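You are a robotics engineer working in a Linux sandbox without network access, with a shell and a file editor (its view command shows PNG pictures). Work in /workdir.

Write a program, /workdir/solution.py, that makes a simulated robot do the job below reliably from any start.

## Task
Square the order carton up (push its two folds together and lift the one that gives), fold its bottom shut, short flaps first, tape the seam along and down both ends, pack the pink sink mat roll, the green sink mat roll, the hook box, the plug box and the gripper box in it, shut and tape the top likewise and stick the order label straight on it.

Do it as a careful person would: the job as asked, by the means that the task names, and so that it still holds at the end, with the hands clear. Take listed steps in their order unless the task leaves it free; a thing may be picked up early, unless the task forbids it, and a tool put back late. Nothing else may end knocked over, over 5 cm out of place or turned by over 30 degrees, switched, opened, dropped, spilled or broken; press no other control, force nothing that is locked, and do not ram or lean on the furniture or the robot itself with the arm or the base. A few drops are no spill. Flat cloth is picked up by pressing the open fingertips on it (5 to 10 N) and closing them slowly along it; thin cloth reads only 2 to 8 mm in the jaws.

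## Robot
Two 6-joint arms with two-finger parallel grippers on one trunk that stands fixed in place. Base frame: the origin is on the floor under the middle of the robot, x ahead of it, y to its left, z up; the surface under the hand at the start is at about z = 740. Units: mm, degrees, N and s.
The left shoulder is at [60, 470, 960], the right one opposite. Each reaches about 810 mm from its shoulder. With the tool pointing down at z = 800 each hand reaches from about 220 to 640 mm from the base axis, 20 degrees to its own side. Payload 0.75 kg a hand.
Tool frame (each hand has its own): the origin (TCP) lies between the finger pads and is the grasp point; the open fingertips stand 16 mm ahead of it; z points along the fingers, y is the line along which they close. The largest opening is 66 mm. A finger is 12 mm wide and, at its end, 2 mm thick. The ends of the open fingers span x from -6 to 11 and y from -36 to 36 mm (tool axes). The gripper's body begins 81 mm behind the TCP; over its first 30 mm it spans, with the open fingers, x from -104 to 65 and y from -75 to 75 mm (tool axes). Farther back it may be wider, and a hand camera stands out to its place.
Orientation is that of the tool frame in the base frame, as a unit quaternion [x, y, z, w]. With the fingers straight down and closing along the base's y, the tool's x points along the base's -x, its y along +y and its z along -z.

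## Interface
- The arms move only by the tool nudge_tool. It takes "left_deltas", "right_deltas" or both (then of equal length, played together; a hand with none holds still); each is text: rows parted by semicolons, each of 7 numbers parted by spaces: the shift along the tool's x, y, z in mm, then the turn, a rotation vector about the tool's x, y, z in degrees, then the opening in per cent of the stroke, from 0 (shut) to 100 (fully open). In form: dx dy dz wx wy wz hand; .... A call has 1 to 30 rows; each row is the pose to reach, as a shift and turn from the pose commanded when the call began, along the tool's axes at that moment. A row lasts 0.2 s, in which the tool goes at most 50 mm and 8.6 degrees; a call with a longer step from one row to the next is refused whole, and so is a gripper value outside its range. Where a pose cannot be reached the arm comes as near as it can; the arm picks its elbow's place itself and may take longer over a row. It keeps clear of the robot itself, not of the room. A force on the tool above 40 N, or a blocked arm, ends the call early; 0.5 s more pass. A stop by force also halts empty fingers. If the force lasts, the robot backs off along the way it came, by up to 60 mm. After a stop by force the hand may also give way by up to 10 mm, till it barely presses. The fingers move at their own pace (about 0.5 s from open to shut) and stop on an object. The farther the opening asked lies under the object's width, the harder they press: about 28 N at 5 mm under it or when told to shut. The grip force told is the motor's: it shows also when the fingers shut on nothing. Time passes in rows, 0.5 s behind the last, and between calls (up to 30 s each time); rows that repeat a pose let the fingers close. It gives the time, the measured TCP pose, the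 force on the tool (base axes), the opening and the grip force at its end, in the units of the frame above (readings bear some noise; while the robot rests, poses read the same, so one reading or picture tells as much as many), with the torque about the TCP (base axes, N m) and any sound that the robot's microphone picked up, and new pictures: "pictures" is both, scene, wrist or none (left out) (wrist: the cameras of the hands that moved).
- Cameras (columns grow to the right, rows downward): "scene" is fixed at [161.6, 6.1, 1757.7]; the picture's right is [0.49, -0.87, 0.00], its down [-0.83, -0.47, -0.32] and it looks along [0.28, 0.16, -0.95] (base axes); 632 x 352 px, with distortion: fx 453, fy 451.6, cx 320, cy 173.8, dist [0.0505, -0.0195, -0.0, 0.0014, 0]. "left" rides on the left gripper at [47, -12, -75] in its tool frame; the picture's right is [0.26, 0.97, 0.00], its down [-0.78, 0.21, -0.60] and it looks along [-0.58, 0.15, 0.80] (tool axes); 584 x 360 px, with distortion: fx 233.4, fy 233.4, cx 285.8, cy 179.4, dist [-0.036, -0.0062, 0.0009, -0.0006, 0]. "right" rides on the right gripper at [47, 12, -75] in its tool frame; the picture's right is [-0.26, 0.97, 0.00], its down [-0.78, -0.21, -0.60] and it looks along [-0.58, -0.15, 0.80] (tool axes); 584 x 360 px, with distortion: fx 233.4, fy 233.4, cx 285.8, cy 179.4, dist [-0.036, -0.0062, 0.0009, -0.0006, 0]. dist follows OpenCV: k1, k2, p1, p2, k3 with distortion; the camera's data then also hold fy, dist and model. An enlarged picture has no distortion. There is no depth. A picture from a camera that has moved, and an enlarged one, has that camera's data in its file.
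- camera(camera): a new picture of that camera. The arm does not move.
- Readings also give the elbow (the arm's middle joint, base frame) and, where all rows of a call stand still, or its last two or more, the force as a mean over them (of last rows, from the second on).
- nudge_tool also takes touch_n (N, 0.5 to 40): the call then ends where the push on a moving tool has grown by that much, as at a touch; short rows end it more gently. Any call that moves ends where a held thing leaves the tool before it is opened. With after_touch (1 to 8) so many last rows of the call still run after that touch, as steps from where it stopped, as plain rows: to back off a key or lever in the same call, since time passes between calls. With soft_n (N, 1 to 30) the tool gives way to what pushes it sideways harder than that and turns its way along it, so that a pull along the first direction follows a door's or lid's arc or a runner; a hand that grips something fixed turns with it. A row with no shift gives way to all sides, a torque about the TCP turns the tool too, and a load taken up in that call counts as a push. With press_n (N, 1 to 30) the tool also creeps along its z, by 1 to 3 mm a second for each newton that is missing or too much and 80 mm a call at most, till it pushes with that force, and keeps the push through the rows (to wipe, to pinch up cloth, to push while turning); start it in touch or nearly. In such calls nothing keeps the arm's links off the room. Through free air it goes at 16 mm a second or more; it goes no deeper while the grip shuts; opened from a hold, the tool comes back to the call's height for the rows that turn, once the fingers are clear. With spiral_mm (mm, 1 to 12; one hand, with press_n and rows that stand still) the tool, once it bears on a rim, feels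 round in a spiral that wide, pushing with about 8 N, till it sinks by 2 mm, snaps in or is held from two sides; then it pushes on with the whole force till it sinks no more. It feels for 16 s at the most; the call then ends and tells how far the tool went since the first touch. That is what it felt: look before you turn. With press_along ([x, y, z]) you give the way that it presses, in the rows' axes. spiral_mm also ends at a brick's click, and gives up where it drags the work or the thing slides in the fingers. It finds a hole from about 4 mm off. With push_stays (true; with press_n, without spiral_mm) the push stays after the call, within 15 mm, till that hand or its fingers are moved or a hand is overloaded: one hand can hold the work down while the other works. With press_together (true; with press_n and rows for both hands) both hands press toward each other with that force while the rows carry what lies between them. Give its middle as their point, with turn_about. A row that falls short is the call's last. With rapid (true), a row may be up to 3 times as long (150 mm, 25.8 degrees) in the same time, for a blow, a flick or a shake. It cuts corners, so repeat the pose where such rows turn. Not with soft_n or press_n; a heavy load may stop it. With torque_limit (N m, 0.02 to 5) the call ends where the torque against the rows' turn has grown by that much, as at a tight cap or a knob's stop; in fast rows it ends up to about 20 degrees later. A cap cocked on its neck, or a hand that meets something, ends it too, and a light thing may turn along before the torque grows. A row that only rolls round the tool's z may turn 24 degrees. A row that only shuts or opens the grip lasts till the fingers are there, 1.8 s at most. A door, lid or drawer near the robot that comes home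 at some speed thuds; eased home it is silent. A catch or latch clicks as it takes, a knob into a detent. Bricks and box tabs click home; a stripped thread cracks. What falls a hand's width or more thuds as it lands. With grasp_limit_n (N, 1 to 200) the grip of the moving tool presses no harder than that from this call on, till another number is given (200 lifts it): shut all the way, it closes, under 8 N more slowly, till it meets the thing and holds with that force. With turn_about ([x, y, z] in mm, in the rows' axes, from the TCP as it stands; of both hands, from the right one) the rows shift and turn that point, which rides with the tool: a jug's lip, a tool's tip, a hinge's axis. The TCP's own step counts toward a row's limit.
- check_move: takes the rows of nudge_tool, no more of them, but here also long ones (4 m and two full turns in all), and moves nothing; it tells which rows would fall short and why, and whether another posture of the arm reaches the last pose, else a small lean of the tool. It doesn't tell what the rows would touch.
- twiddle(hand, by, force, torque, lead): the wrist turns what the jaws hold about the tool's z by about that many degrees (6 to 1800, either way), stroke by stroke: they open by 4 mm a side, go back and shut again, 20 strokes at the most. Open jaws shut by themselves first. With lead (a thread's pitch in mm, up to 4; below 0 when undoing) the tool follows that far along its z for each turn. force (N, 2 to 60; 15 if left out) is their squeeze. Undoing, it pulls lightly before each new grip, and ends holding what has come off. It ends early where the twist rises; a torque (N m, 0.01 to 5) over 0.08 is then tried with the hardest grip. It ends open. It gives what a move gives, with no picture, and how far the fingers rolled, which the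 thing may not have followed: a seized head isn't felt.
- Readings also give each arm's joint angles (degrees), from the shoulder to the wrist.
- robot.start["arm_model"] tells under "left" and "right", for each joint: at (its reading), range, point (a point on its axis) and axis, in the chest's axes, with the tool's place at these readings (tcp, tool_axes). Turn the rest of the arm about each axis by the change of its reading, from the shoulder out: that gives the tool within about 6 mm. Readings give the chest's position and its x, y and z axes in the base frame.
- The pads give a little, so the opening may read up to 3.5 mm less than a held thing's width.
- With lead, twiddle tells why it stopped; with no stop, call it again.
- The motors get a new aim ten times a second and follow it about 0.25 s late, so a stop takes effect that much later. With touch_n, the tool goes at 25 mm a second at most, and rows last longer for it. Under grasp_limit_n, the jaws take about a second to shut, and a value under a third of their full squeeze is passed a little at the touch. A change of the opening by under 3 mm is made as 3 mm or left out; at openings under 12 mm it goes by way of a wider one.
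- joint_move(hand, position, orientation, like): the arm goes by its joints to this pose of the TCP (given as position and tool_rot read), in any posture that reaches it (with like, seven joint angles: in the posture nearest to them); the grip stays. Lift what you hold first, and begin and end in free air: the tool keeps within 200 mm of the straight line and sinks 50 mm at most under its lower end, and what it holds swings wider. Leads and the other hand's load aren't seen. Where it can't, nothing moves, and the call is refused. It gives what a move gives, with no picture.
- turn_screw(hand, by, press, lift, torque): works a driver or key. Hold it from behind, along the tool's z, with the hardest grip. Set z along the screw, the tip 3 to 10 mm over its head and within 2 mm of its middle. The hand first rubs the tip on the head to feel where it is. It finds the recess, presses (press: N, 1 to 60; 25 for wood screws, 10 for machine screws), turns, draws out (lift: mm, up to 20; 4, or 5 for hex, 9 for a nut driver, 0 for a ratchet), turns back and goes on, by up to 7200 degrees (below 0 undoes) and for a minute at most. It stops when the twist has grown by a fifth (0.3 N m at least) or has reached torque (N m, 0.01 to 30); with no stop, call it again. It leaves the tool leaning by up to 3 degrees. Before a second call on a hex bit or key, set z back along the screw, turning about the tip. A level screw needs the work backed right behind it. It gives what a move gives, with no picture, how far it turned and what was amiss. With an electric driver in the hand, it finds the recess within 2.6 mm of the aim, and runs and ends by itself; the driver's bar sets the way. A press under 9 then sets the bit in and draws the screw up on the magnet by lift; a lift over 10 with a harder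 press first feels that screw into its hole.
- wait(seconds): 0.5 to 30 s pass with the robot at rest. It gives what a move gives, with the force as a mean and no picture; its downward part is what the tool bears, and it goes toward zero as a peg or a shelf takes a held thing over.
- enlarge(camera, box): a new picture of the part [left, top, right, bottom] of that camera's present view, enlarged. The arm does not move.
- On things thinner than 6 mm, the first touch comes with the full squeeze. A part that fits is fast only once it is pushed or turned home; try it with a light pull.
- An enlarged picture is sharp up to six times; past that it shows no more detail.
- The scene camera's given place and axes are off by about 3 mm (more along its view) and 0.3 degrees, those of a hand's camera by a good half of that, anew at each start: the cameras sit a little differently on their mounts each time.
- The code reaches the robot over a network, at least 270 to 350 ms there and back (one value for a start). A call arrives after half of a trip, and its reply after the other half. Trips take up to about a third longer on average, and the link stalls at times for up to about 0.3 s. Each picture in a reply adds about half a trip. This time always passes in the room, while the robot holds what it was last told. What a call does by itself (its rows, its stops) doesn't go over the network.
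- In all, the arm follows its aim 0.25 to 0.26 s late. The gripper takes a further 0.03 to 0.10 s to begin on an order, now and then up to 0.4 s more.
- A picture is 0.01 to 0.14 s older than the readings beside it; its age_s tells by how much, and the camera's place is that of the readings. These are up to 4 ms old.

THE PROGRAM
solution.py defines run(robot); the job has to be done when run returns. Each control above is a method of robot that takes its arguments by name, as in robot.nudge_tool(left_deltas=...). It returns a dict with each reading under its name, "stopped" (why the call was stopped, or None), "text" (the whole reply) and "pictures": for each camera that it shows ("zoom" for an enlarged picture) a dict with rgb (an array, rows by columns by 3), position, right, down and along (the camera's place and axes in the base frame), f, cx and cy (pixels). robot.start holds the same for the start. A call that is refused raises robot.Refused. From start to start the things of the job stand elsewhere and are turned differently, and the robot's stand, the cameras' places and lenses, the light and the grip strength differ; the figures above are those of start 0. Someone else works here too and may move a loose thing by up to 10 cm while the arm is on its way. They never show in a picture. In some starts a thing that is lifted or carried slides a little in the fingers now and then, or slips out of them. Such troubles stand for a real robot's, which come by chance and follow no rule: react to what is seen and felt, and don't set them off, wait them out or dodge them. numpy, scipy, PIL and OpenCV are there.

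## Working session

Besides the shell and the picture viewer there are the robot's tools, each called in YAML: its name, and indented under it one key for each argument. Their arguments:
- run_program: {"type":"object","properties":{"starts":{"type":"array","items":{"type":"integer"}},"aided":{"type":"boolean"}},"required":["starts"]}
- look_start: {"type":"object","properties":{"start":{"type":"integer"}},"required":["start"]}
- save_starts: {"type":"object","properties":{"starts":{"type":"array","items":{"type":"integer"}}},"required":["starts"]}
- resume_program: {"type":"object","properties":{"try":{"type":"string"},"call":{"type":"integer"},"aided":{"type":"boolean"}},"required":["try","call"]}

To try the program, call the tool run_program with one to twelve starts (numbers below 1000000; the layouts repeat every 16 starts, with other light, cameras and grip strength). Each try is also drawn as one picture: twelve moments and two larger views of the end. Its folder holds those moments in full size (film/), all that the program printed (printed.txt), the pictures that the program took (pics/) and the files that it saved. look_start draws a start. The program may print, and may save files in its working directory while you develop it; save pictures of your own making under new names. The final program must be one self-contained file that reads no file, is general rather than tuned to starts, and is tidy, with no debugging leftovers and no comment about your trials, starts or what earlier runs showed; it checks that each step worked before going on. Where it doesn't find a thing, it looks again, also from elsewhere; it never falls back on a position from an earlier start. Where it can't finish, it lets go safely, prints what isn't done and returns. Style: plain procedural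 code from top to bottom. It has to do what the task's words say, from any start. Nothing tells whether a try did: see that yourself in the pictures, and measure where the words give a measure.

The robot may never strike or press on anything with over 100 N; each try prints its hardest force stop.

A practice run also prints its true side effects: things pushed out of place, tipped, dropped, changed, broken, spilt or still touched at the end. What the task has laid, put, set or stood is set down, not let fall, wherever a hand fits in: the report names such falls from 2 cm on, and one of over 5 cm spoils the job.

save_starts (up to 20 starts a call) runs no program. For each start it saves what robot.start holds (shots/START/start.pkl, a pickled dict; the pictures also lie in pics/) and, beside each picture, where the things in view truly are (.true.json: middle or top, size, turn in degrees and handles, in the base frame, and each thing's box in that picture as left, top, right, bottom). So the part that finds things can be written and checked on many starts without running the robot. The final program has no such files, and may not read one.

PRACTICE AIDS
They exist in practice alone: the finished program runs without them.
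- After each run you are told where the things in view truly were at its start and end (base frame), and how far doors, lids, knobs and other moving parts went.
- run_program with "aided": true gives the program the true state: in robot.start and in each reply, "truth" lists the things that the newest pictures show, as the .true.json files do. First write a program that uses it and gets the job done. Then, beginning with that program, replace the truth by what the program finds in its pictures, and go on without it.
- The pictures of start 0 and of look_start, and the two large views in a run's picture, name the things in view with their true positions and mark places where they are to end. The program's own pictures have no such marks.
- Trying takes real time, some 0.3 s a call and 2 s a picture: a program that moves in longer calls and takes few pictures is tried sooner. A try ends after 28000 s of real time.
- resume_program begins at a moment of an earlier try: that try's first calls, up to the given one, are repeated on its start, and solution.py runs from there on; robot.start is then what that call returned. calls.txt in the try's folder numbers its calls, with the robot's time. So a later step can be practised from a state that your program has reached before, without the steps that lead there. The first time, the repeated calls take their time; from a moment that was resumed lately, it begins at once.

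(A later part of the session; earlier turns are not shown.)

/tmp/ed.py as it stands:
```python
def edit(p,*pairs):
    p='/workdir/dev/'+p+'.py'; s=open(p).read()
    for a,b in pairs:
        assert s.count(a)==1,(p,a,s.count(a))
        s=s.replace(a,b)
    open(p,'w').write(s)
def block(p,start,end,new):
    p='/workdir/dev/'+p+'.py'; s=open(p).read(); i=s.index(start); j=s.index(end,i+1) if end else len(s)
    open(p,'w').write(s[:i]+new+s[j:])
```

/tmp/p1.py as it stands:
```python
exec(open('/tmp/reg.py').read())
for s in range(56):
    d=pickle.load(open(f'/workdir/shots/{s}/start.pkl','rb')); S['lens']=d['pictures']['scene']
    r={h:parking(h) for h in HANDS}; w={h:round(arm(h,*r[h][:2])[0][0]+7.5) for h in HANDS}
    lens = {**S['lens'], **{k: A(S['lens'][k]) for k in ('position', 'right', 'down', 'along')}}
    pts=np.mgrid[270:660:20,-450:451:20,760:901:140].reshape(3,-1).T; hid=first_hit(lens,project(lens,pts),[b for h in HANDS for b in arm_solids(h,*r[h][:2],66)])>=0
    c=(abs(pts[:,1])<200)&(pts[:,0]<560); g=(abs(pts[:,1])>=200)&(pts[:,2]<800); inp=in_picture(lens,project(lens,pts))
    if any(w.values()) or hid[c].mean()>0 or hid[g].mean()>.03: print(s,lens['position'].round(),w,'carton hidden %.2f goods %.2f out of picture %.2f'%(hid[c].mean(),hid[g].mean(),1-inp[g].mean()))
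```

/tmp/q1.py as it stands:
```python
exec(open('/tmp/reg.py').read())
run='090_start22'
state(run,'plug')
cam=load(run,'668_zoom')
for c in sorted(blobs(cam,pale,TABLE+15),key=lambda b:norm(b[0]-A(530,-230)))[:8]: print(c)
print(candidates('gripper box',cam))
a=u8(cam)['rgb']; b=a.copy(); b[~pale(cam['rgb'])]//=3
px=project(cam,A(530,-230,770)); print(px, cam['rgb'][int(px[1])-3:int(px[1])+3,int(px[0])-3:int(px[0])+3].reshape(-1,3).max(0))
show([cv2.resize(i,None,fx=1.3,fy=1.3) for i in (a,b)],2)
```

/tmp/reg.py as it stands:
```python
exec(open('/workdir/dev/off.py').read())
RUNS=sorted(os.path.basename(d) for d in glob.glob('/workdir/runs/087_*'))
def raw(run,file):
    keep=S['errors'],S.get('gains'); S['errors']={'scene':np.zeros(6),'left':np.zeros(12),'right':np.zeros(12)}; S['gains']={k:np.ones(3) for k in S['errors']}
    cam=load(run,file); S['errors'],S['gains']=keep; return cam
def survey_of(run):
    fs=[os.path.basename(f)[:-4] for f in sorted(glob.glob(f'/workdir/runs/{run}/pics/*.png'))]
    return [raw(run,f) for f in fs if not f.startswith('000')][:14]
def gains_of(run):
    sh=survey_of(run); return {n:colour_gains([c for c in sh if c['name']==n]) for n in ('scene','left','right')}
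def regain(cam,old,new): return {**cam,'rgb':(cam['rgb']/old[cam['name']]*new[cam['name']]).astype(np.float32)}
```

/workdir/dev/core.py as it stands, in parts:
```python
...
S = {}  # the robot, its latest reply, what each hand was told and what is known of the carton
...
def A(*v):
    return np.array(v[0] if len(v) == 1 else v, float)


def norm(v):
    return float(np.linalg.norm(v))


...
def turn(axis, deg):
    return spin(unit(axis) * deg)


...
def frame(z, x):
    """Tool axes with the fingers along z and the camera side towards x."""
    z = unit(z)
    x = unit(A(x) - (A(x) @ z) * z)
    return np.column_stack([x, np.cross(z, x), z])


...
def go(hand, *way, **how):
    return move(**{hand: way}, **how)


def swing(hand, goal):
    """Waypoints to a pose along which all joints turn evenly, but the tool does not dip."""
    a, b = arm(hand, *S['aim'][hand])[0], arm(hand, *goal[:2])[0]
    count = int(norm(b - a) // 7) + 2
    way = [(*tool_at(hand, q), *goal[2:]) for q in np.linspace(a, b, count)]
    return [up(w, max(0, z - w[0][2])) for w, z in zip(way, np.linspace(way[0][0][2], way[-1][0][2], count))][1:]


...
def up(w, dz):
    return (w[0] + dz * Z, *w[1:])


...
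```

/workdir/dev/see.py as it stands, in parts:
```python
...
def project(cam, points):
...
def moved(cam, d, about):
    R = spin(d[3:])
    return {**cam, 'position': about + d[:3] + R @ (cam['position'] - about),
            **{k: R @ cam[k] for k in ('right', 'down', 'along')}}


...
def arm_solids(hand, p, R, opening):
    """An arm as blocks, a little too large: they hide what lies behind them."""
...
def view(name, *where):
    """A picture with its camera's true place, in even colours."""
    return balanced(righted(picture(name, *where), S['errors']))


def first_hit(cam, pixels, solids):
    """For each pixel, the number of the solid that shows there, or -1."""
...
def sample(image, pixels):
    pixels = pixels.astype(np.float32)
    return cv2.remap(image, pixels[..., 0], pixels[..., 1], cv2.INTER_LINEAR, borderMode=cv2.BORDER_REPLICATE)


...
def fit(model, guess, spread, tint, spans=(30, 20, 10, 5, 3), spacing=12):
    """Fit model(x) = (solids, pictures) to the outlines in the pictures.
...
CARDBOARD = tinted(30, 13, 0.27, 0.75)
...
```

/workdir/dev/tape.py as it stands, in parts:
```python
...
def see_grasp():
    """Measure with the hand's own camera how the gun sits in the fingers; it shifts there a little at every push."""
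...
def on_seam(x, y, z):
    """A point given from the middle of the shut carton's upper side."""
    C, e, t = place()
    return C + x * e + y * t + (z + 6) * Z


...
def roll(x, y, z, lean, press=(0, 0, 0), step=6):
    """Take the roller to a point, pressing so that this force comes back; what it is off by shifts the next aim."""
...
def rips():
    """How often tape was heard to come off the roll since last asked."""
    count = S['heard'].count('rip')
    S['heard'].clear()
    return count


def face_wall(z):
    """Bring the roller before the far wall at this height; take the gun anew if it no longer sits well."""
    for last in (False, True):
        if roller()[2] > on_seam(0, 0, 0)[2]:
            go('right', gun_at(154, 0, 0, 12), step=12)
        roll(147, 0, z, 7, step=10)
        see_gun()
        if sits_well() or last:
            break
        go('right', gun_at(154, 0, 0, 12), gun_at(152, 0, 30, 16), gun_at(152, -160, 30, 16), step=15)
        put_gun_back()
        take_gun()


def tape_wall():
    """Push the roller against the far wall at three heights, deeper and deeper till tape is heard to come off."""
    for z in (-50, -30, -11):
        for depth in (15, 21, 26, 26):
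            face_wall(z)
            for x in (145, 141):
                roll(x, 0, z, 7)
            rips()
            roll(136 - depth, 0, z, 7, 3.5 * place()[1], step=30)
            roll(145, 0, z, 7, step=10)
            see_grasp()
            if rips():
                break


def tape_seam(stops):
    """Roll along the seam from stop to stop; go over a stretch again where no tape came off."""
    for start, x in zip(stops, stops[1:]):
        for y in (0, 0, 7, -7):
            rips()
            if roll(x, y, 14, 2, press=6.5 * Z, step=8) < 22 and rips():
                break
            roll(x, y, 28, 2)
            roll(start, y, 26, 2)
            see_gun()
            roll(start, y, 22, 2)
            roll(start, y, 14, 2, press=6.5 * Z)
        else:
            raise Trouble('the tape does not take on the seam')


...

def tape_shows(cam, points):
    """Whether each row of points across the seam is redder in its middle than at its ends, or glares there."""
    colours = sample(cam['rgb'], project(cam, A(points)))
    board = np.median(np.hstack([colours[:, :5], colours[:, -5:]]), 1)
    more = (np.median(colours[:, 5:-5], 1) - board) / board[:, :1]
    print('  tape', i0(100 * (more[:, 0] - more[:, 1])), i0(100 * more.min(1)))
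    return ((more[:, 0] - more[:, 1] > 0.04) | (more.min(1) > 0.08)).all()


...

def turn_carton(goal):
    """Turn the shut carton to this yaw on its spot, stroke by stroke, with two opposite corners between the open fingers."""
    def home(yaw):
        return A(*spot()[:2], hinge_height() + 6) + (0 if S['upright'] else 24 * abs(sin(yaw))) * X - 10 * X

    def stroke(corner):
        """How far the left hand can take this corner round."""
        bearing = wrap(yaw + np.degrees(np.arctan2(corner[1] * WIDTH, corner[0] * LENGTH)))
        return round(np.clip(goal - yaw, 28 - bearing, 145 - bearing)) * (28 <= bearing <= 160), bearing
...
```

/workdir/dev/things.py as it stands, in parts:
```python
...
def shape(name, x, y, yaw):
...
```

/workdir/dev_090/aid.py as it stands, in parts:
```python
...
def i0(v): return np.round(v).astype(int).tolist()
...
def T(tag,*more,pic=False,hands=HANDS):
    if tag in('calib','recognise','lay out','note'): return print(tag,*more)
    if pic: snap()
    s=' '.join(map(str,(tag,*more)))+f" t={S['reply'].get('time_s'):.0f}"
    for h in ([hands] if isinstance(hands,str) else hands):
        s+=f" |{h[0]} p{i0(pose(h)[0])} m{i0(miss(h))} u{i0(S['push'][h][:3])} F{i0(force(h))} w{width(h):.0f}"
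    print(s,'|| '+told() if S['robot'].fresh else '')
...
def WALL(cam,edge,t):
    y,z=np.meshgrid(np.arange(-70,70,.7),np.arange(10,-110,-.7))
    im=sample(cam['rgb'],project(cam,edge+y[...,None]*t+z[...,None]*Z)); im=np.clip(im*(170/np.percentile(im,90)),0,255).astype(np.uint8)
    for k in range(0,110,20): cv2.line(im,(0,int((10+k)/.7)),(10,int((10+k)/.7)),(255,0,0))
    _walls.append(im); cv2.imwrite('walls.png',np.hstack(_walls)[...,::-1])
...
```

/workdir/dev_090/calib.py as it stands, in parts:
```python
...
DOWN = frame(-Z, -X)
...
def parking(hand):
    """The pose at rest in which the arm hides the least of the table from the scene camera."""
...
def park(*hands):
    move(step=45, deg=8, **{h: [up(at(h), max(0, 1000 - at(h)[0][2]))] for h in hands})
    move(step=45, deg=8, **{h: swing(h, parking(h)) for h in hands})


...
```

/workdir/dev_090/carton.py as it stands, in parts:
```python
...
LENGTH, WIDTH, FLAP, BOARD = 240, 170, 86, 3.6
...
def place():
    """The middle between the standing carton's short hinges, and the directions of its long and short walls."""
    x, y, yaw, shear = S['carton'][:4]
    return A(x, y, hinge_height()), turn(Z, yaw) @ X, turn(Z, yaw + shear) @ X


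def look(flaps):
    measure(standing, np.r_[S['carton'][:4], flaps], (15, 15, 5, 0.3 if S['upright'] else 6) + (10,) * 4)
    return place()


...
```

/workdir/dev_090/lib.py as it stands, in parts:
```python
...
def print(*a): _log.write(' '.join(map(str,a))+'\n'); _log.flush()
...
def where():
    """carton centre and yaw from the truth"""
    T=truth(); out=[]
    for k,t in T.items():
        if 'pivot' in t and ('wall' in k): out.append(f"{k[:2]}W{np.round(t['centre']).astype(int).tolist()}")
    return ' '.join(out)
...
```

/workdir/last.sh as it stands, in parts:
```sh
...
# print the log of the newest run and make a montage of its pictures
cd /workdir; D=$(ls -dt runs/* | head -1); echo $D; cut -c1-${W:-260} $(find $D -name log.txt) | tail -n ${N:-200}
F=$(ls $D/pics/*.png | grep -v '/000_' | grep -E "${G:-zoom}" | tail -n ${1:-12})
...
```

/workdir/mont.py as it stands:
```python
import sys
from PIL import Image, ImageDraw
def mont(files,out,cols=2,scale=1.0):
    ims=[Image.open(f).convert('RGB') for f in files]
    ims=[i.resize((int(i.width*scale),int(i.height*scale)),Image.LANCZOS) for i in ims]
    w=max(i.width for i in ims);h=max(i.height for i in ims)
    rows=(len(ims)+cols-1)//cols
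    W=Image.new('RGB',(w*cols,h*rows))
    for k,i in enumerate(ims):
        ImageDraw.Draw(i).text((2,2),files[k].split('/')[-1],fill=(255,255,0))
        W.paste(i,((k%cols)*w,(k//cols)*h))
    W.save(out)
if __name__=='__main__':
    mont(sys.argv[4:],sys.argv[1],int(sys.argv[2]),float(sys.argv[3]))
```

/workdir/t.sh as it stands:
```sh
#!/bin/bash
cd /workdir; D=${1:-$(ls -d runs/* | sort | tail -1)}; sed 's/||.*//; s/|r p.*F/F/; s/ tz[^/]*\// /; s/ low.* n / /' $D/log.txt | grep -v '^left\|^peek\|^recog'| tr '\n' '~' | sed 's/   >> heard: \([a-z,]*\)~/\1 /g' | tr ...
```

```bash
cd /workdir && python3 - <<'P'
exec(open('/tmp/ed.py').read())
block('calib','def parking(hand):','def park(','''def parking(hand):
    """The pose at rest in which the arm hides the least of the table from the scene camera."""
    def rest(waist, out, high):
        M = turn(Z, waist)
        return S['shoulder'][hand] + M @ A(out, -25, high), M @ DOWN, 100

    def hidden(place):
        covered = first_hit(lens, pixels, arm_solids(hand, *place[:2], 66)) >= 0
        return covered @ weights + norm(place[0] - folded[0][0]) / 12000

    lens = {**S['lens'], **{k: A(S['lens'][k]) for k in ('position', 'right', 'down', 'along')}}
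    points = np.mgrid[270:660:20, -450:451:20, 760:901:140].reshape(3, -1).T
    weights = np.where(abs(points[:, 1]) < 200, 3, points[:, 2] < 800)
    pixels, weights = project(lens, points), weights / weights.sum()
    folded = [rest(waist, 190, 160) for waist in (0, -30, -60, -90)]
    stretched = [rest(waist, 480, 40) for waist in (-60, -90, -120) if hand == 'right']
    return min(folded + stretched, key=hidden)


''')
P
sed -i 's/w={h:round(arm(h,\*r\[h\]\[:2\])\[0\]\[0\]+7.5) for h in HANDS}/w={h:round(arm(h,*r[h][:2])[0][0]+7.5) for h in HANDS}; w["z"]=1120-r["right"][0][2]/' /tmp/p1.py; python3 /tmp/p1.py; python3 mont.py pics/m.png 2 1 shots/51/pics/000_scene.png shots/42/pics/000_scene.png; python3 /tmp/q1.py | tail -2
```

```text
16 [ 215. -670. 1356.] {'left': 0, 'right': -60, 'z': np.float64(0.0)} carton hidden 0.00 goods 0.00 out of picture 0.07
32 [-203. -834. 2125.] {'left': 0, 'right': -55, 'z': np.float64(120.0)} carton hidden 0.00 goods 0.03 out of picture 0.00
39 [  41.  492. 1623.] {'left': -90, 'right': 0, 'z': np.float64(0.0)} carton hidden 0.00 goods 0.00 out of picture 0.02
42 [ -261. -1505.  2183.] {'left': 0, 'right': -115, 'z': np.float64(120.0)} carton hidden 0.00 goods 0.00 out of picture 0.00
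50 [-525. -981. 1700.] {'left': 0, 'right': -55, 'z': np.float64(120.0)} carton hidden 0.00 goods 0.35 out of picture 0.00
51 [ -440. -1588.  1927.] {'left': 0, 'right': -115, 'z': np.float64(120.0)} carton hidden 0.10 goods 0.00 out of picture 0.00
53 [ 157. -547. 1551.] {'left': 0, 'right': -30, 'z': np.float64(0.0)} carton hidden 0.00 goods 0.01 out of picture 0.14
[array([ 528.73, -234.84,   -2.72]), array([ 388.71, -364.24,   25.11])]
[475.52 169.98] [408.   393.21 360.52]
```

```bash
cd /workdir && for s in 16 19 24 25 27 39 42; do echo "== $s: $(grep -c '^gun up' runs/090_start$s/log.txt) takes; pushes $(grep -c '^roll 121' runs/090_start$s/log.txt)/$(grep -c '^roll 115' runs/090_start$s/log.txt)/$(grep -c '^roll 110' runs/090_start$s/log.txt); seam retries $(grep -c '^roll [-0-9]* 28 ' runs/090_start$s/log.txt); spins $(grep -c '^spun' runs/090_start$s/log.txt); drift $(grep 'note drift' runs/090_start$s/log.txt | cut -c12- | tr '\n' ' ')"; done; for s in 24 42; do grep -n "tape \[\|^gun up\|^gun down" runs/090_start$s/log.txt | cut -c1-64 | sed 's/|l.*//' | tr '\n' ';'; echo; done; python3 - <<'P'
import cv2,numpy as np
ims=[cv2.imread(f'/workdir/runs/090_start{s}/walls.png') for s in (16,19,24,25,27,39,42)]
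W=max(i.shape[1] for i in ims); out=np.vstack([np.pad(i[:120],((0,2),(0,W-i.shape[1]),(0,0))) for i in ims]); cv2.imwrite('/workdir/pics/m.png',out)
P
```

```text
== 16: 4 takes; pushes 12/1/0; seam retries 0; spins 7; drift [-0.2,1.1,1.2] [-1.6,1.7,0.7] [-3.4,-0.6,0.8] [-6.2,-6.2,1.6] 
== 19: 4 takes; pushes 12/2/0; seam retries 0; spins 6; drift [-3.9,-6.3,1.4] [-4.5,-8.3,1.8] [-3.4,-5.3,1.9] [-3.3,-9.3,2.1] 
== 24: 8 takes; pushes 12/7/1; seam retries 0; spins 6; drift [10.2,-4.7,3.9] [-3.4,-2.0,1.5] [7.0,-6.0,2.0] [-1.9,-12.3,2.0] [2.9,-4.2,3.9] [-4.8,-2.5,2.0] [-2.5,-1.0,1.4] [-4.3,-2.8,1.2] 
== 25: 4 takes; pushes 12/1/1; seam retries 0; spins 6; drift [-1.1,1.3,1.3] [-1.2,-3.7,1.1] [-0.3,-2.6,0.8] [4.4,-10.2,2.1] 
== 27: 5 takes; pushes 12/1/0; seam retries 0; spins 7; drift [-3.9,2.2,0.7] [-4.7,-8.8,2.6] [0.8,1.8,1.8] [-3.7,-1.8,1.1] [-1.5,7.6,2.1] 
== 39: 4 takes; pushes 12/0/0; seam retries 0; spins 6; drift [-1.1,-2.1,1.0] [-1.4,-5.7,0.7] [0.5,-4.8,1.9] [-3.0,0.3,1.6] 
== 42: 5 takes; pushes 15/1/2; seam retries 0; spins 9; drift [-8.8,11.6,1.2] [-2.6,4.2,1.7] [-4.8,5.7,1.6] [-3.0,6.8,3.2] [-4.6,4.4,1.9] 
94:gun up t=407 ;138:gun down t=472 ;153:gun up t=510 ;203:gun down t=587 ;207:  tape [13,12,-1,-1,0,0] [-8,-3,-3,-2,-2,1];208:  tape [15,15,16,16,17,16] [-13,-16,-18,-21,-22,-24];216:  tape [16,13,12] [0,0,3];242:gun up t=708 ;294:gun down t=783 ;309:gun up t=820 ;359:gun down t=900 ;363:  tape [13,12,10,9,8,7] [-10,-3,3,10,16,15];364:  tape [14,16,16,17,17,17] [-13,-16,-19,-20,-23,-24];372:  tape [14,13,11] [-8,-3,-1];501:gun up t=1509 ;553:gun down t=1585 ;568:gun up t=1622 ;619:gun down t=1709 ;623:  tape [13,10,0,-1,0,1] [-5,0,1,-1,-1,0];624:  tape [13,14,15,15,16,17] [-9,-13,-16,-18,-20,-23];632:  tape [13,11,12] [-1,-1,1];651:gun up t=1832 ;695:gun down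 t=1897 ;710:gun up t=1933 ;761:gun down t=2020 ;765:  tape [12,11,9,8,7,7] [-8,-2,3,11,15,18];766:  tape [14,14,15,15,17,15] [-12,-14,-18,-20,-21,-24];767:  tape [13,11,12] [1,0,-2];
107:gun up t=534 ;198:gun down t=659 ;202:  tape [17,16,0,0,0,0] [-27,-27,-3,-1,-1,-1];203:  tape [16,18,17,16,18,18] [-27,-28,-28,-29,-28,-28];218:  tape [14,12,0] [-4,-2,0];251:gun up t=817 ;318:gun down t=916 ;322:  tape [18,16,-2,0,0,1] [-27,-27,0,-1,-1,-1];323:  tape [17,17,17,16,18,18] [-27,-27,-27,-29,-27,-30];338:  tape [16,14,12] [-10,-5,-1];381:gun up t=1113 ;442:gun down t=1211 ;446:  tape [16,18,17,16,16,17] [-28,-27,-27,-27,-26,-27];447:  tape [17,16,16,17,18,18] [-28,-29,-28,-28,-28,-29];462:  tape [16,14,13] [-11,-7,-2];669:gun up t=1908 ;736:gun down t=2005 ;740:  tape [16,16,0,0,0,-2] [-27,-27,0,0,0,-2];741:  tape [16,17,15,17,17,17] [-28,-28,-29,-27,-28,-29];756:  tape [12,12,12] [-3,0,-6];789:gun up t=2166 ;857:gun down t=2264 ;861:  tape [16,17,16,17,16,17] [-27,-27,-28,-27,-27,-28];862:  tape [16,17,17,17,17,17] [-28,-28,-28,-28,-28,-29];877:  tape [11,12,13] [-4,2,-5];
```

View /workdir/pics/m.png

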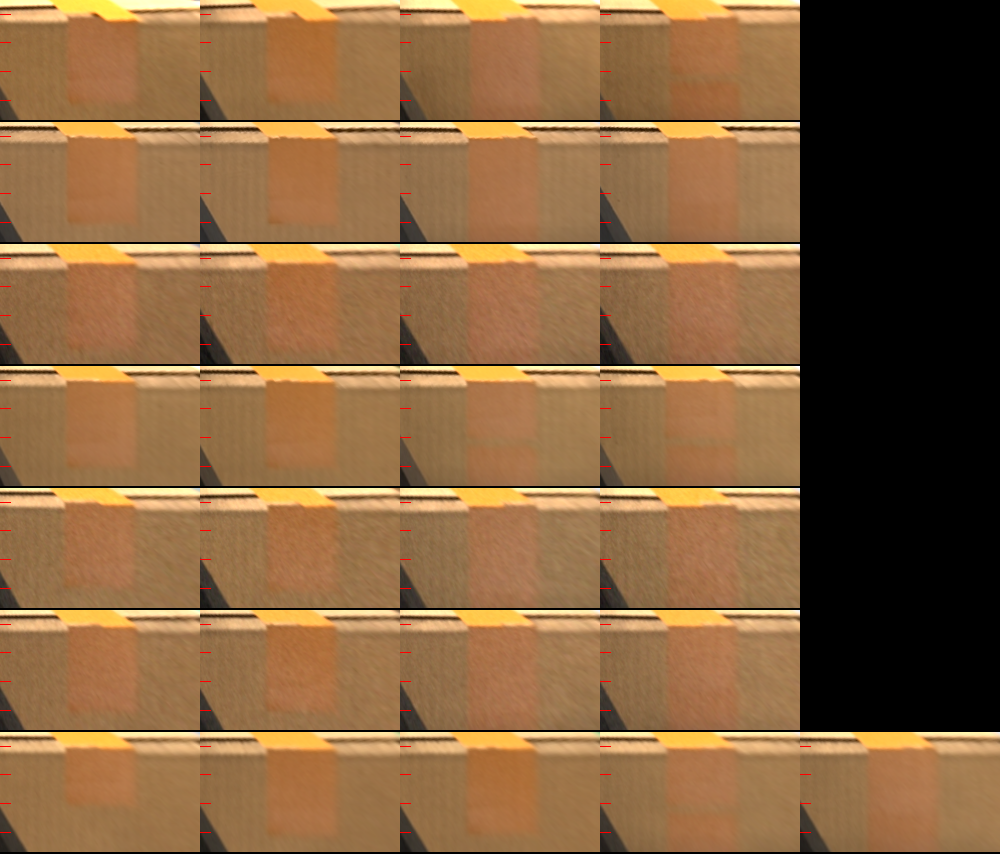

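```bash
cd /workdir && for s in 16 25 42 19; do echo "== $s"; ./t.sh runs/090_start$s | grep "roll 1[12][015] -\|^gun up" | sed 's/gun up.*/\n/; s/roll //; s/ 4 \[.*true/ /; s/\] \[.*/]/' | tr -d '\n' | sed 's/\(rip\|snap\|,\)* *121 -50/\n&/g' | cut -c1-200; echo; done; python3 - <<'P'
import cv2,numpy as np
for s in (16,19,24,25,27,39,42):
    im=cv2.imread(f'/workdir/runs/090_start{s}/walls.png')[...,::-1].astype(float); o=[]
    for k in range(im.shape[1]//200):
        w=im[:,200*k:200*k+200]; board=np.median(np.hstack([w[:,37:55],w[:,145:163]]),1); more=(w[:,79:121].mean(1)-board)/board[:,:1]; r=100*(more[:,0]-more[:,1])
        r=np.convolve(r,np.ones(3)/3,'same'); z=lambda a:int((10+a)/.7)
        o.append('%.2f@%d'%(r[z(34):z(50)].min()/np.median(r[z(12):z(54)]),34+.7*r[z(34):z(50)].argmin()))
    print(s,o)
P
```

```text
== 16

rip 121 -50 3 [-3,1,3]rip 121 -30 3 [-9,1,-4]rip 121 -11 3 [-5,-2,-1]
121 -50  [137,2,-54]rip 115 -50  [136,3,-48]rip 121 -30  [136,5,-25]rip 121 -11  [136,1,-10]
rip 121 -50  [130,2,-46]rip 121 -30  [132,3,-29]rip 121 -11  [132,3,-12]
rip 121 -50  [134,0,-54]snap,rip 121 -30  [133,-8,-25]rip 121 -11  [134,-3,-12]

== 25

rip 121 -50  [135,6,-52]rip 121 -30  [132,5,-31]rip 121 -11  [134,2,-19]
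rip 121 -50  [135,11,-47]rip 121 -30  [135,8,-28]rip 121 -11  [136,6,-8]
rip 121 -50  [132,9,-55]snap,rip 121 -30  [133,9,-31]rip 121 -11  [134,5,-10]
rip 121 -50  [135,10,-53]snap,rip 121 -30  [135,12,-30]121 -11  [135,9,-9]115 -11  [134,9,-12]rip 110 -11  [134,7,-12]

== 42

121 -50 3 [-4,-1,-7]115 -50 3 [-2,-3,-1]110 -50 3 [1,-5,-2]110 -50 3 [2,-7,-3]rip 121 -30 3 [0,-4,-5]rip 121 -11 3 [-2,-1,2]
rip 121 -50  [134,2,-50]rip 121 -30  [133,0,-30]rip 121 -11  [135,1,-10]
rip 121 -50  [134,-4,-49]rip 121 -30  [134,0,-28]rip 121 -11  [134,-3,-8]
rip 121 -50  [134,-1,-53]snap,rip 121 -30  [132,1,-29]rip 121 -11  [132,4,-10]
rip 121 -50 3 [-1,-3,3]rip 121 -30 3 [-1,-4,2]rip 121 -11 3 [2,-3,3]

== 19

121 -50  [133,3,-64]rip 115 -50  [133,5,-48]rip 121 -30  [134,6,-32]rip 121 -11  [132,7,-9]
rip 121 -50  [134,5,-52]rip 121 -30  [134,3,-31]rip 121 -11  [135,5,-12]
rip,snap,rip 121 -50 3 [-5,4,4]rip 121 -30 3 [2,-4,-4]121 -11 3 [-6,-3,-10]rip 115 -11 3 [-1,-3,-3]
rip,snap,rip 121 -50  [135,7,-49]rip 121 -30  [134,4,-31]rip 121 -11  [135,5,-14]

16 ['0.96@36', '0.86@48', '0.93@34', '0.37@45']
19 ['0.94@48', '0.88@48', '0.95@34', '0.97@41']
24 ['0.92@39', '0.86@41', '0.90@47', '0.89@43']
25 ['0.93@38', '0.86@48', '0.38@43', '0.25@43']
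27 ['0.84@48', '0.90@48', '0.91@45', '0.88@43']
39 ['0.89@49', '0.91@49', '0.94@48', '0.92@34']
42 ['-0.03@48', '0.92@49', '0.91@49', '0.48@44', '0.91@43']
```

```bash
cd /workdir && python3 - <<'P'
exec(open('/tmp/ed.py').read())
block('tape','def tape_wall():','def tape_seam(','''def tape_wall():
    """Push the roller against the far wall at three heights, deeper and deeper till tape is heard to come off.

    On the upright carton the lowest push stays above the end of the bottom's strip.
    """
    for z in (-46 if S['upright'] else -50, -29, -11):
        for depth, y in ((15, -3), (20, -7), (23, 2), (26, -3)):
            face_wall(y, z)
            for x in (145, 141):
                roll(x, y, z, 7)
            rips()
            roll(136 - depth, y, z, 7, 3.5 * place()[1], step=30)
            roll(145, y, z, 7, step=10)
            see_grasp()
            if rips():
                break


''')
edit('tape',("def face_wall(z):","def face_wall(y, z):"),("        roll(147, 0, z, 7, step=10)","        roll(147, y, z, 7, step=10)"))
block('tape','def tape_shows(','def turn_carton(','''def tape_shows(cam, spots):
    """At each (x, z) on the seam: how much redder it is there than to either side; glare counts too."""
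    across = np.r_[-44:-31, -15:16, 32:45]
    colours = sample(cam['rgb'], project(cam, [[on_seam(x, y, z) for y in across] for x, z in spots]))
    board = np.median(np.hstack([colours[:, :13], colours[:, -13:]]), 1)
    more = (np.median(colours[:, 13:-13], 1) - board) / board[:, :1]
    return np.maximum(more[:, 0] - more[:, 1], more.min(1) / 2)


def taped():
    """Whether tape shows on the seam's near half, and whether on its far half and, without a gap, down the far wall."""
    _, e, t = look([90] * 4)
    cam = view('scene', on_seam(0, 0, 0), 150)
    near, far = (tape_shows(cam, [(end * x, 0) for x in range(10, 111, 20)]) for end in (-1, 1))
    stand = on_seam(207, -76, 33), turn(Z, S['carton'][2]) @ frame(A(0.46, 0.53, -0.71), A(0.87, -0.4, 0.27)), 100
    go('right', *swing('right', up(stand, 70)), stand, step=40, hold=1)
    cam = view('right')
    go('right', up(stand, 70))
    park('right')
    error, _ = fit(lambda x: (S['panels'], [moved(cam, x, cam['position'])]), np.zeros(6), (3, 3, 3, 1, 1, 1), CARDBOARD,
                   spans=(20, 10, 5, 3), spacing=6)
    cam = moved(cam, error, cam['position'])
    WALL(cam, on_seam(LENGTH / 2 + BOARD, 0, 0), t)
    wall = tape_shows(cam, [(LENGTH / 2 + BOARD, z) for z in np.arange(-52, -10, 0.7)])
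    wall = np.convolve(wall, np.ones(3) / 3, 'valid')
    T('note', 'tape', i0(100 * near), i0(100 * far), i0(100 * wall[::6]), round(wall.min() / np.median(wall), 2))
    return near.min() > 0.04, far.min() > 0.04 and wall.min() > max(0.04, 0.6 * np.median(wall))


''')
P
python3 - <<'P'
import cv2,numpy as np,glob
for f in sorted(glob.glob('/workdir/runs/090_*/walls.png')+glob.glob('/workdir/runs/087_*/walls.png')):
    im=cv2.imread(f)[...,::-1].astype(float); o=[]
    for k in range(im.shape[1]//200):
        w=im[:,200*k:200*k+200]; board=np.median(np.hstack([w[:,37:55],w[:,145:163]]),1); more=(np.median(w[:,79:121],1)-board)/board[:,:1]; r=np.maximum(more[:,0]-more[:,1],more.min(1)/2)
        z=lambda a:int((10+a)/.7); r=np.convolve(r[z(10):z(52)],np.ones(3)/3,'valid')
        o.append('%.2f/%d'%(r.min()/np.median(r),100*np.median(r)))
    print(f[14:25],*o)
P
```

```text
087_start18 0.87/11 0.70/14
087_start19 0.04/13
087_start20 0.88/14 0.84/13 0.82/13 0.87/12
087_start22 0.91/13 0.89/13
087_start23 0.88/12 0.90/13 0.46/11 0.79/10
087_start24 -0.49/0
087_start25 0.90/12 0.90/13
087_start26 0.88/12
087_start29 0.91/12 0.87/13 0.92/12 0.91/11
090_start16 0.89/11 0.85/14 0.91/10 0.36/11
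090_start17 0.83/13 0.91/13
090_start19 0.91/13 0.88/13 0.92/12 0.92/12
090_start22 0.91/14 0.82/13
090_start24 0.92/12 0.82/13 0.86/12 0.81/10
090_start25 0.92/12 0.85/14 0.38/10 0.22/10
090_start26 0.91/13 0.84/14 0.28/11
090_start27 0.82/12 0.89/12 0.87/11 0.88/11
090_start39 0.90/12 0.89/14 0.89/11 0.85/11
090_start42 -0.03/12 0.90/13 0.89/13 0.56/11 0.92/11
090_start50 0.79/13 0.86/14 0.77/14 0.83/14 0.92/14
```

```bash
cd /workdir && cat c.sh && cat dev/parts && wc -l dev/*.py | tail -30
```

```text
#!/bin/bash
cd /workdir; cat $(for f in $(cat dev/parts) aid $1; do echo dev/$f.py; done) > solution.py
if [ -n "$2" ]; then python3 - $2 $3 >> solution.py <<'P'
import sys,glob,pickle,base64,zlib
D=glob.glob(f'runs/{sys.argv[1]}*')[0]
f=glob.glob(f'{D}/**/ck_{sys.argv[2]}.pkl',recursive=True)[0]
b=open(f,'rb').read(); t=pickle.loads(b)['time']
c=min((abs(float(l.split()[1])-t),int(l.split()[0])) for l in open(D+'/calls.txt') if 'wait' in l)
print('CK=%r'%base64.b64encode(zlib.compress(b)).decode())
print(D,'call',c[1],file=sys.stderr)
P
fi
core see carton calib things open_up close tape pack label main
    43 dev/fit2.py
    20 dev/fit3.py
    10 dev/flap.py
     3 dev/full.py
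    27 dev/gun.py
    16 dev/kin.py
    99 dev/label.py
   202 dev/lib.py
    43 dev/main.py
    57 dev/model.py
    32 dev/off.py
   207 dev/open_up.py
    25 dev/ortho.py
   164 dev/pack.py
    20 dev/pnp.py
   221 dev/see.py
    52 dev/shut.py
   394 dev/tape.py
   269 dev/tape_near.py
   199 dev/tape_old.py
   108 dev/things.py
     7 dev/v1.py
    11 dev/v2.py
     6 dev/v3.py
    13 dev/v4.py
    23 dev/v5.py
    21 dev/v6.py
    11 dev/v7.py
    15 dev/walls.py
  4077 total
```

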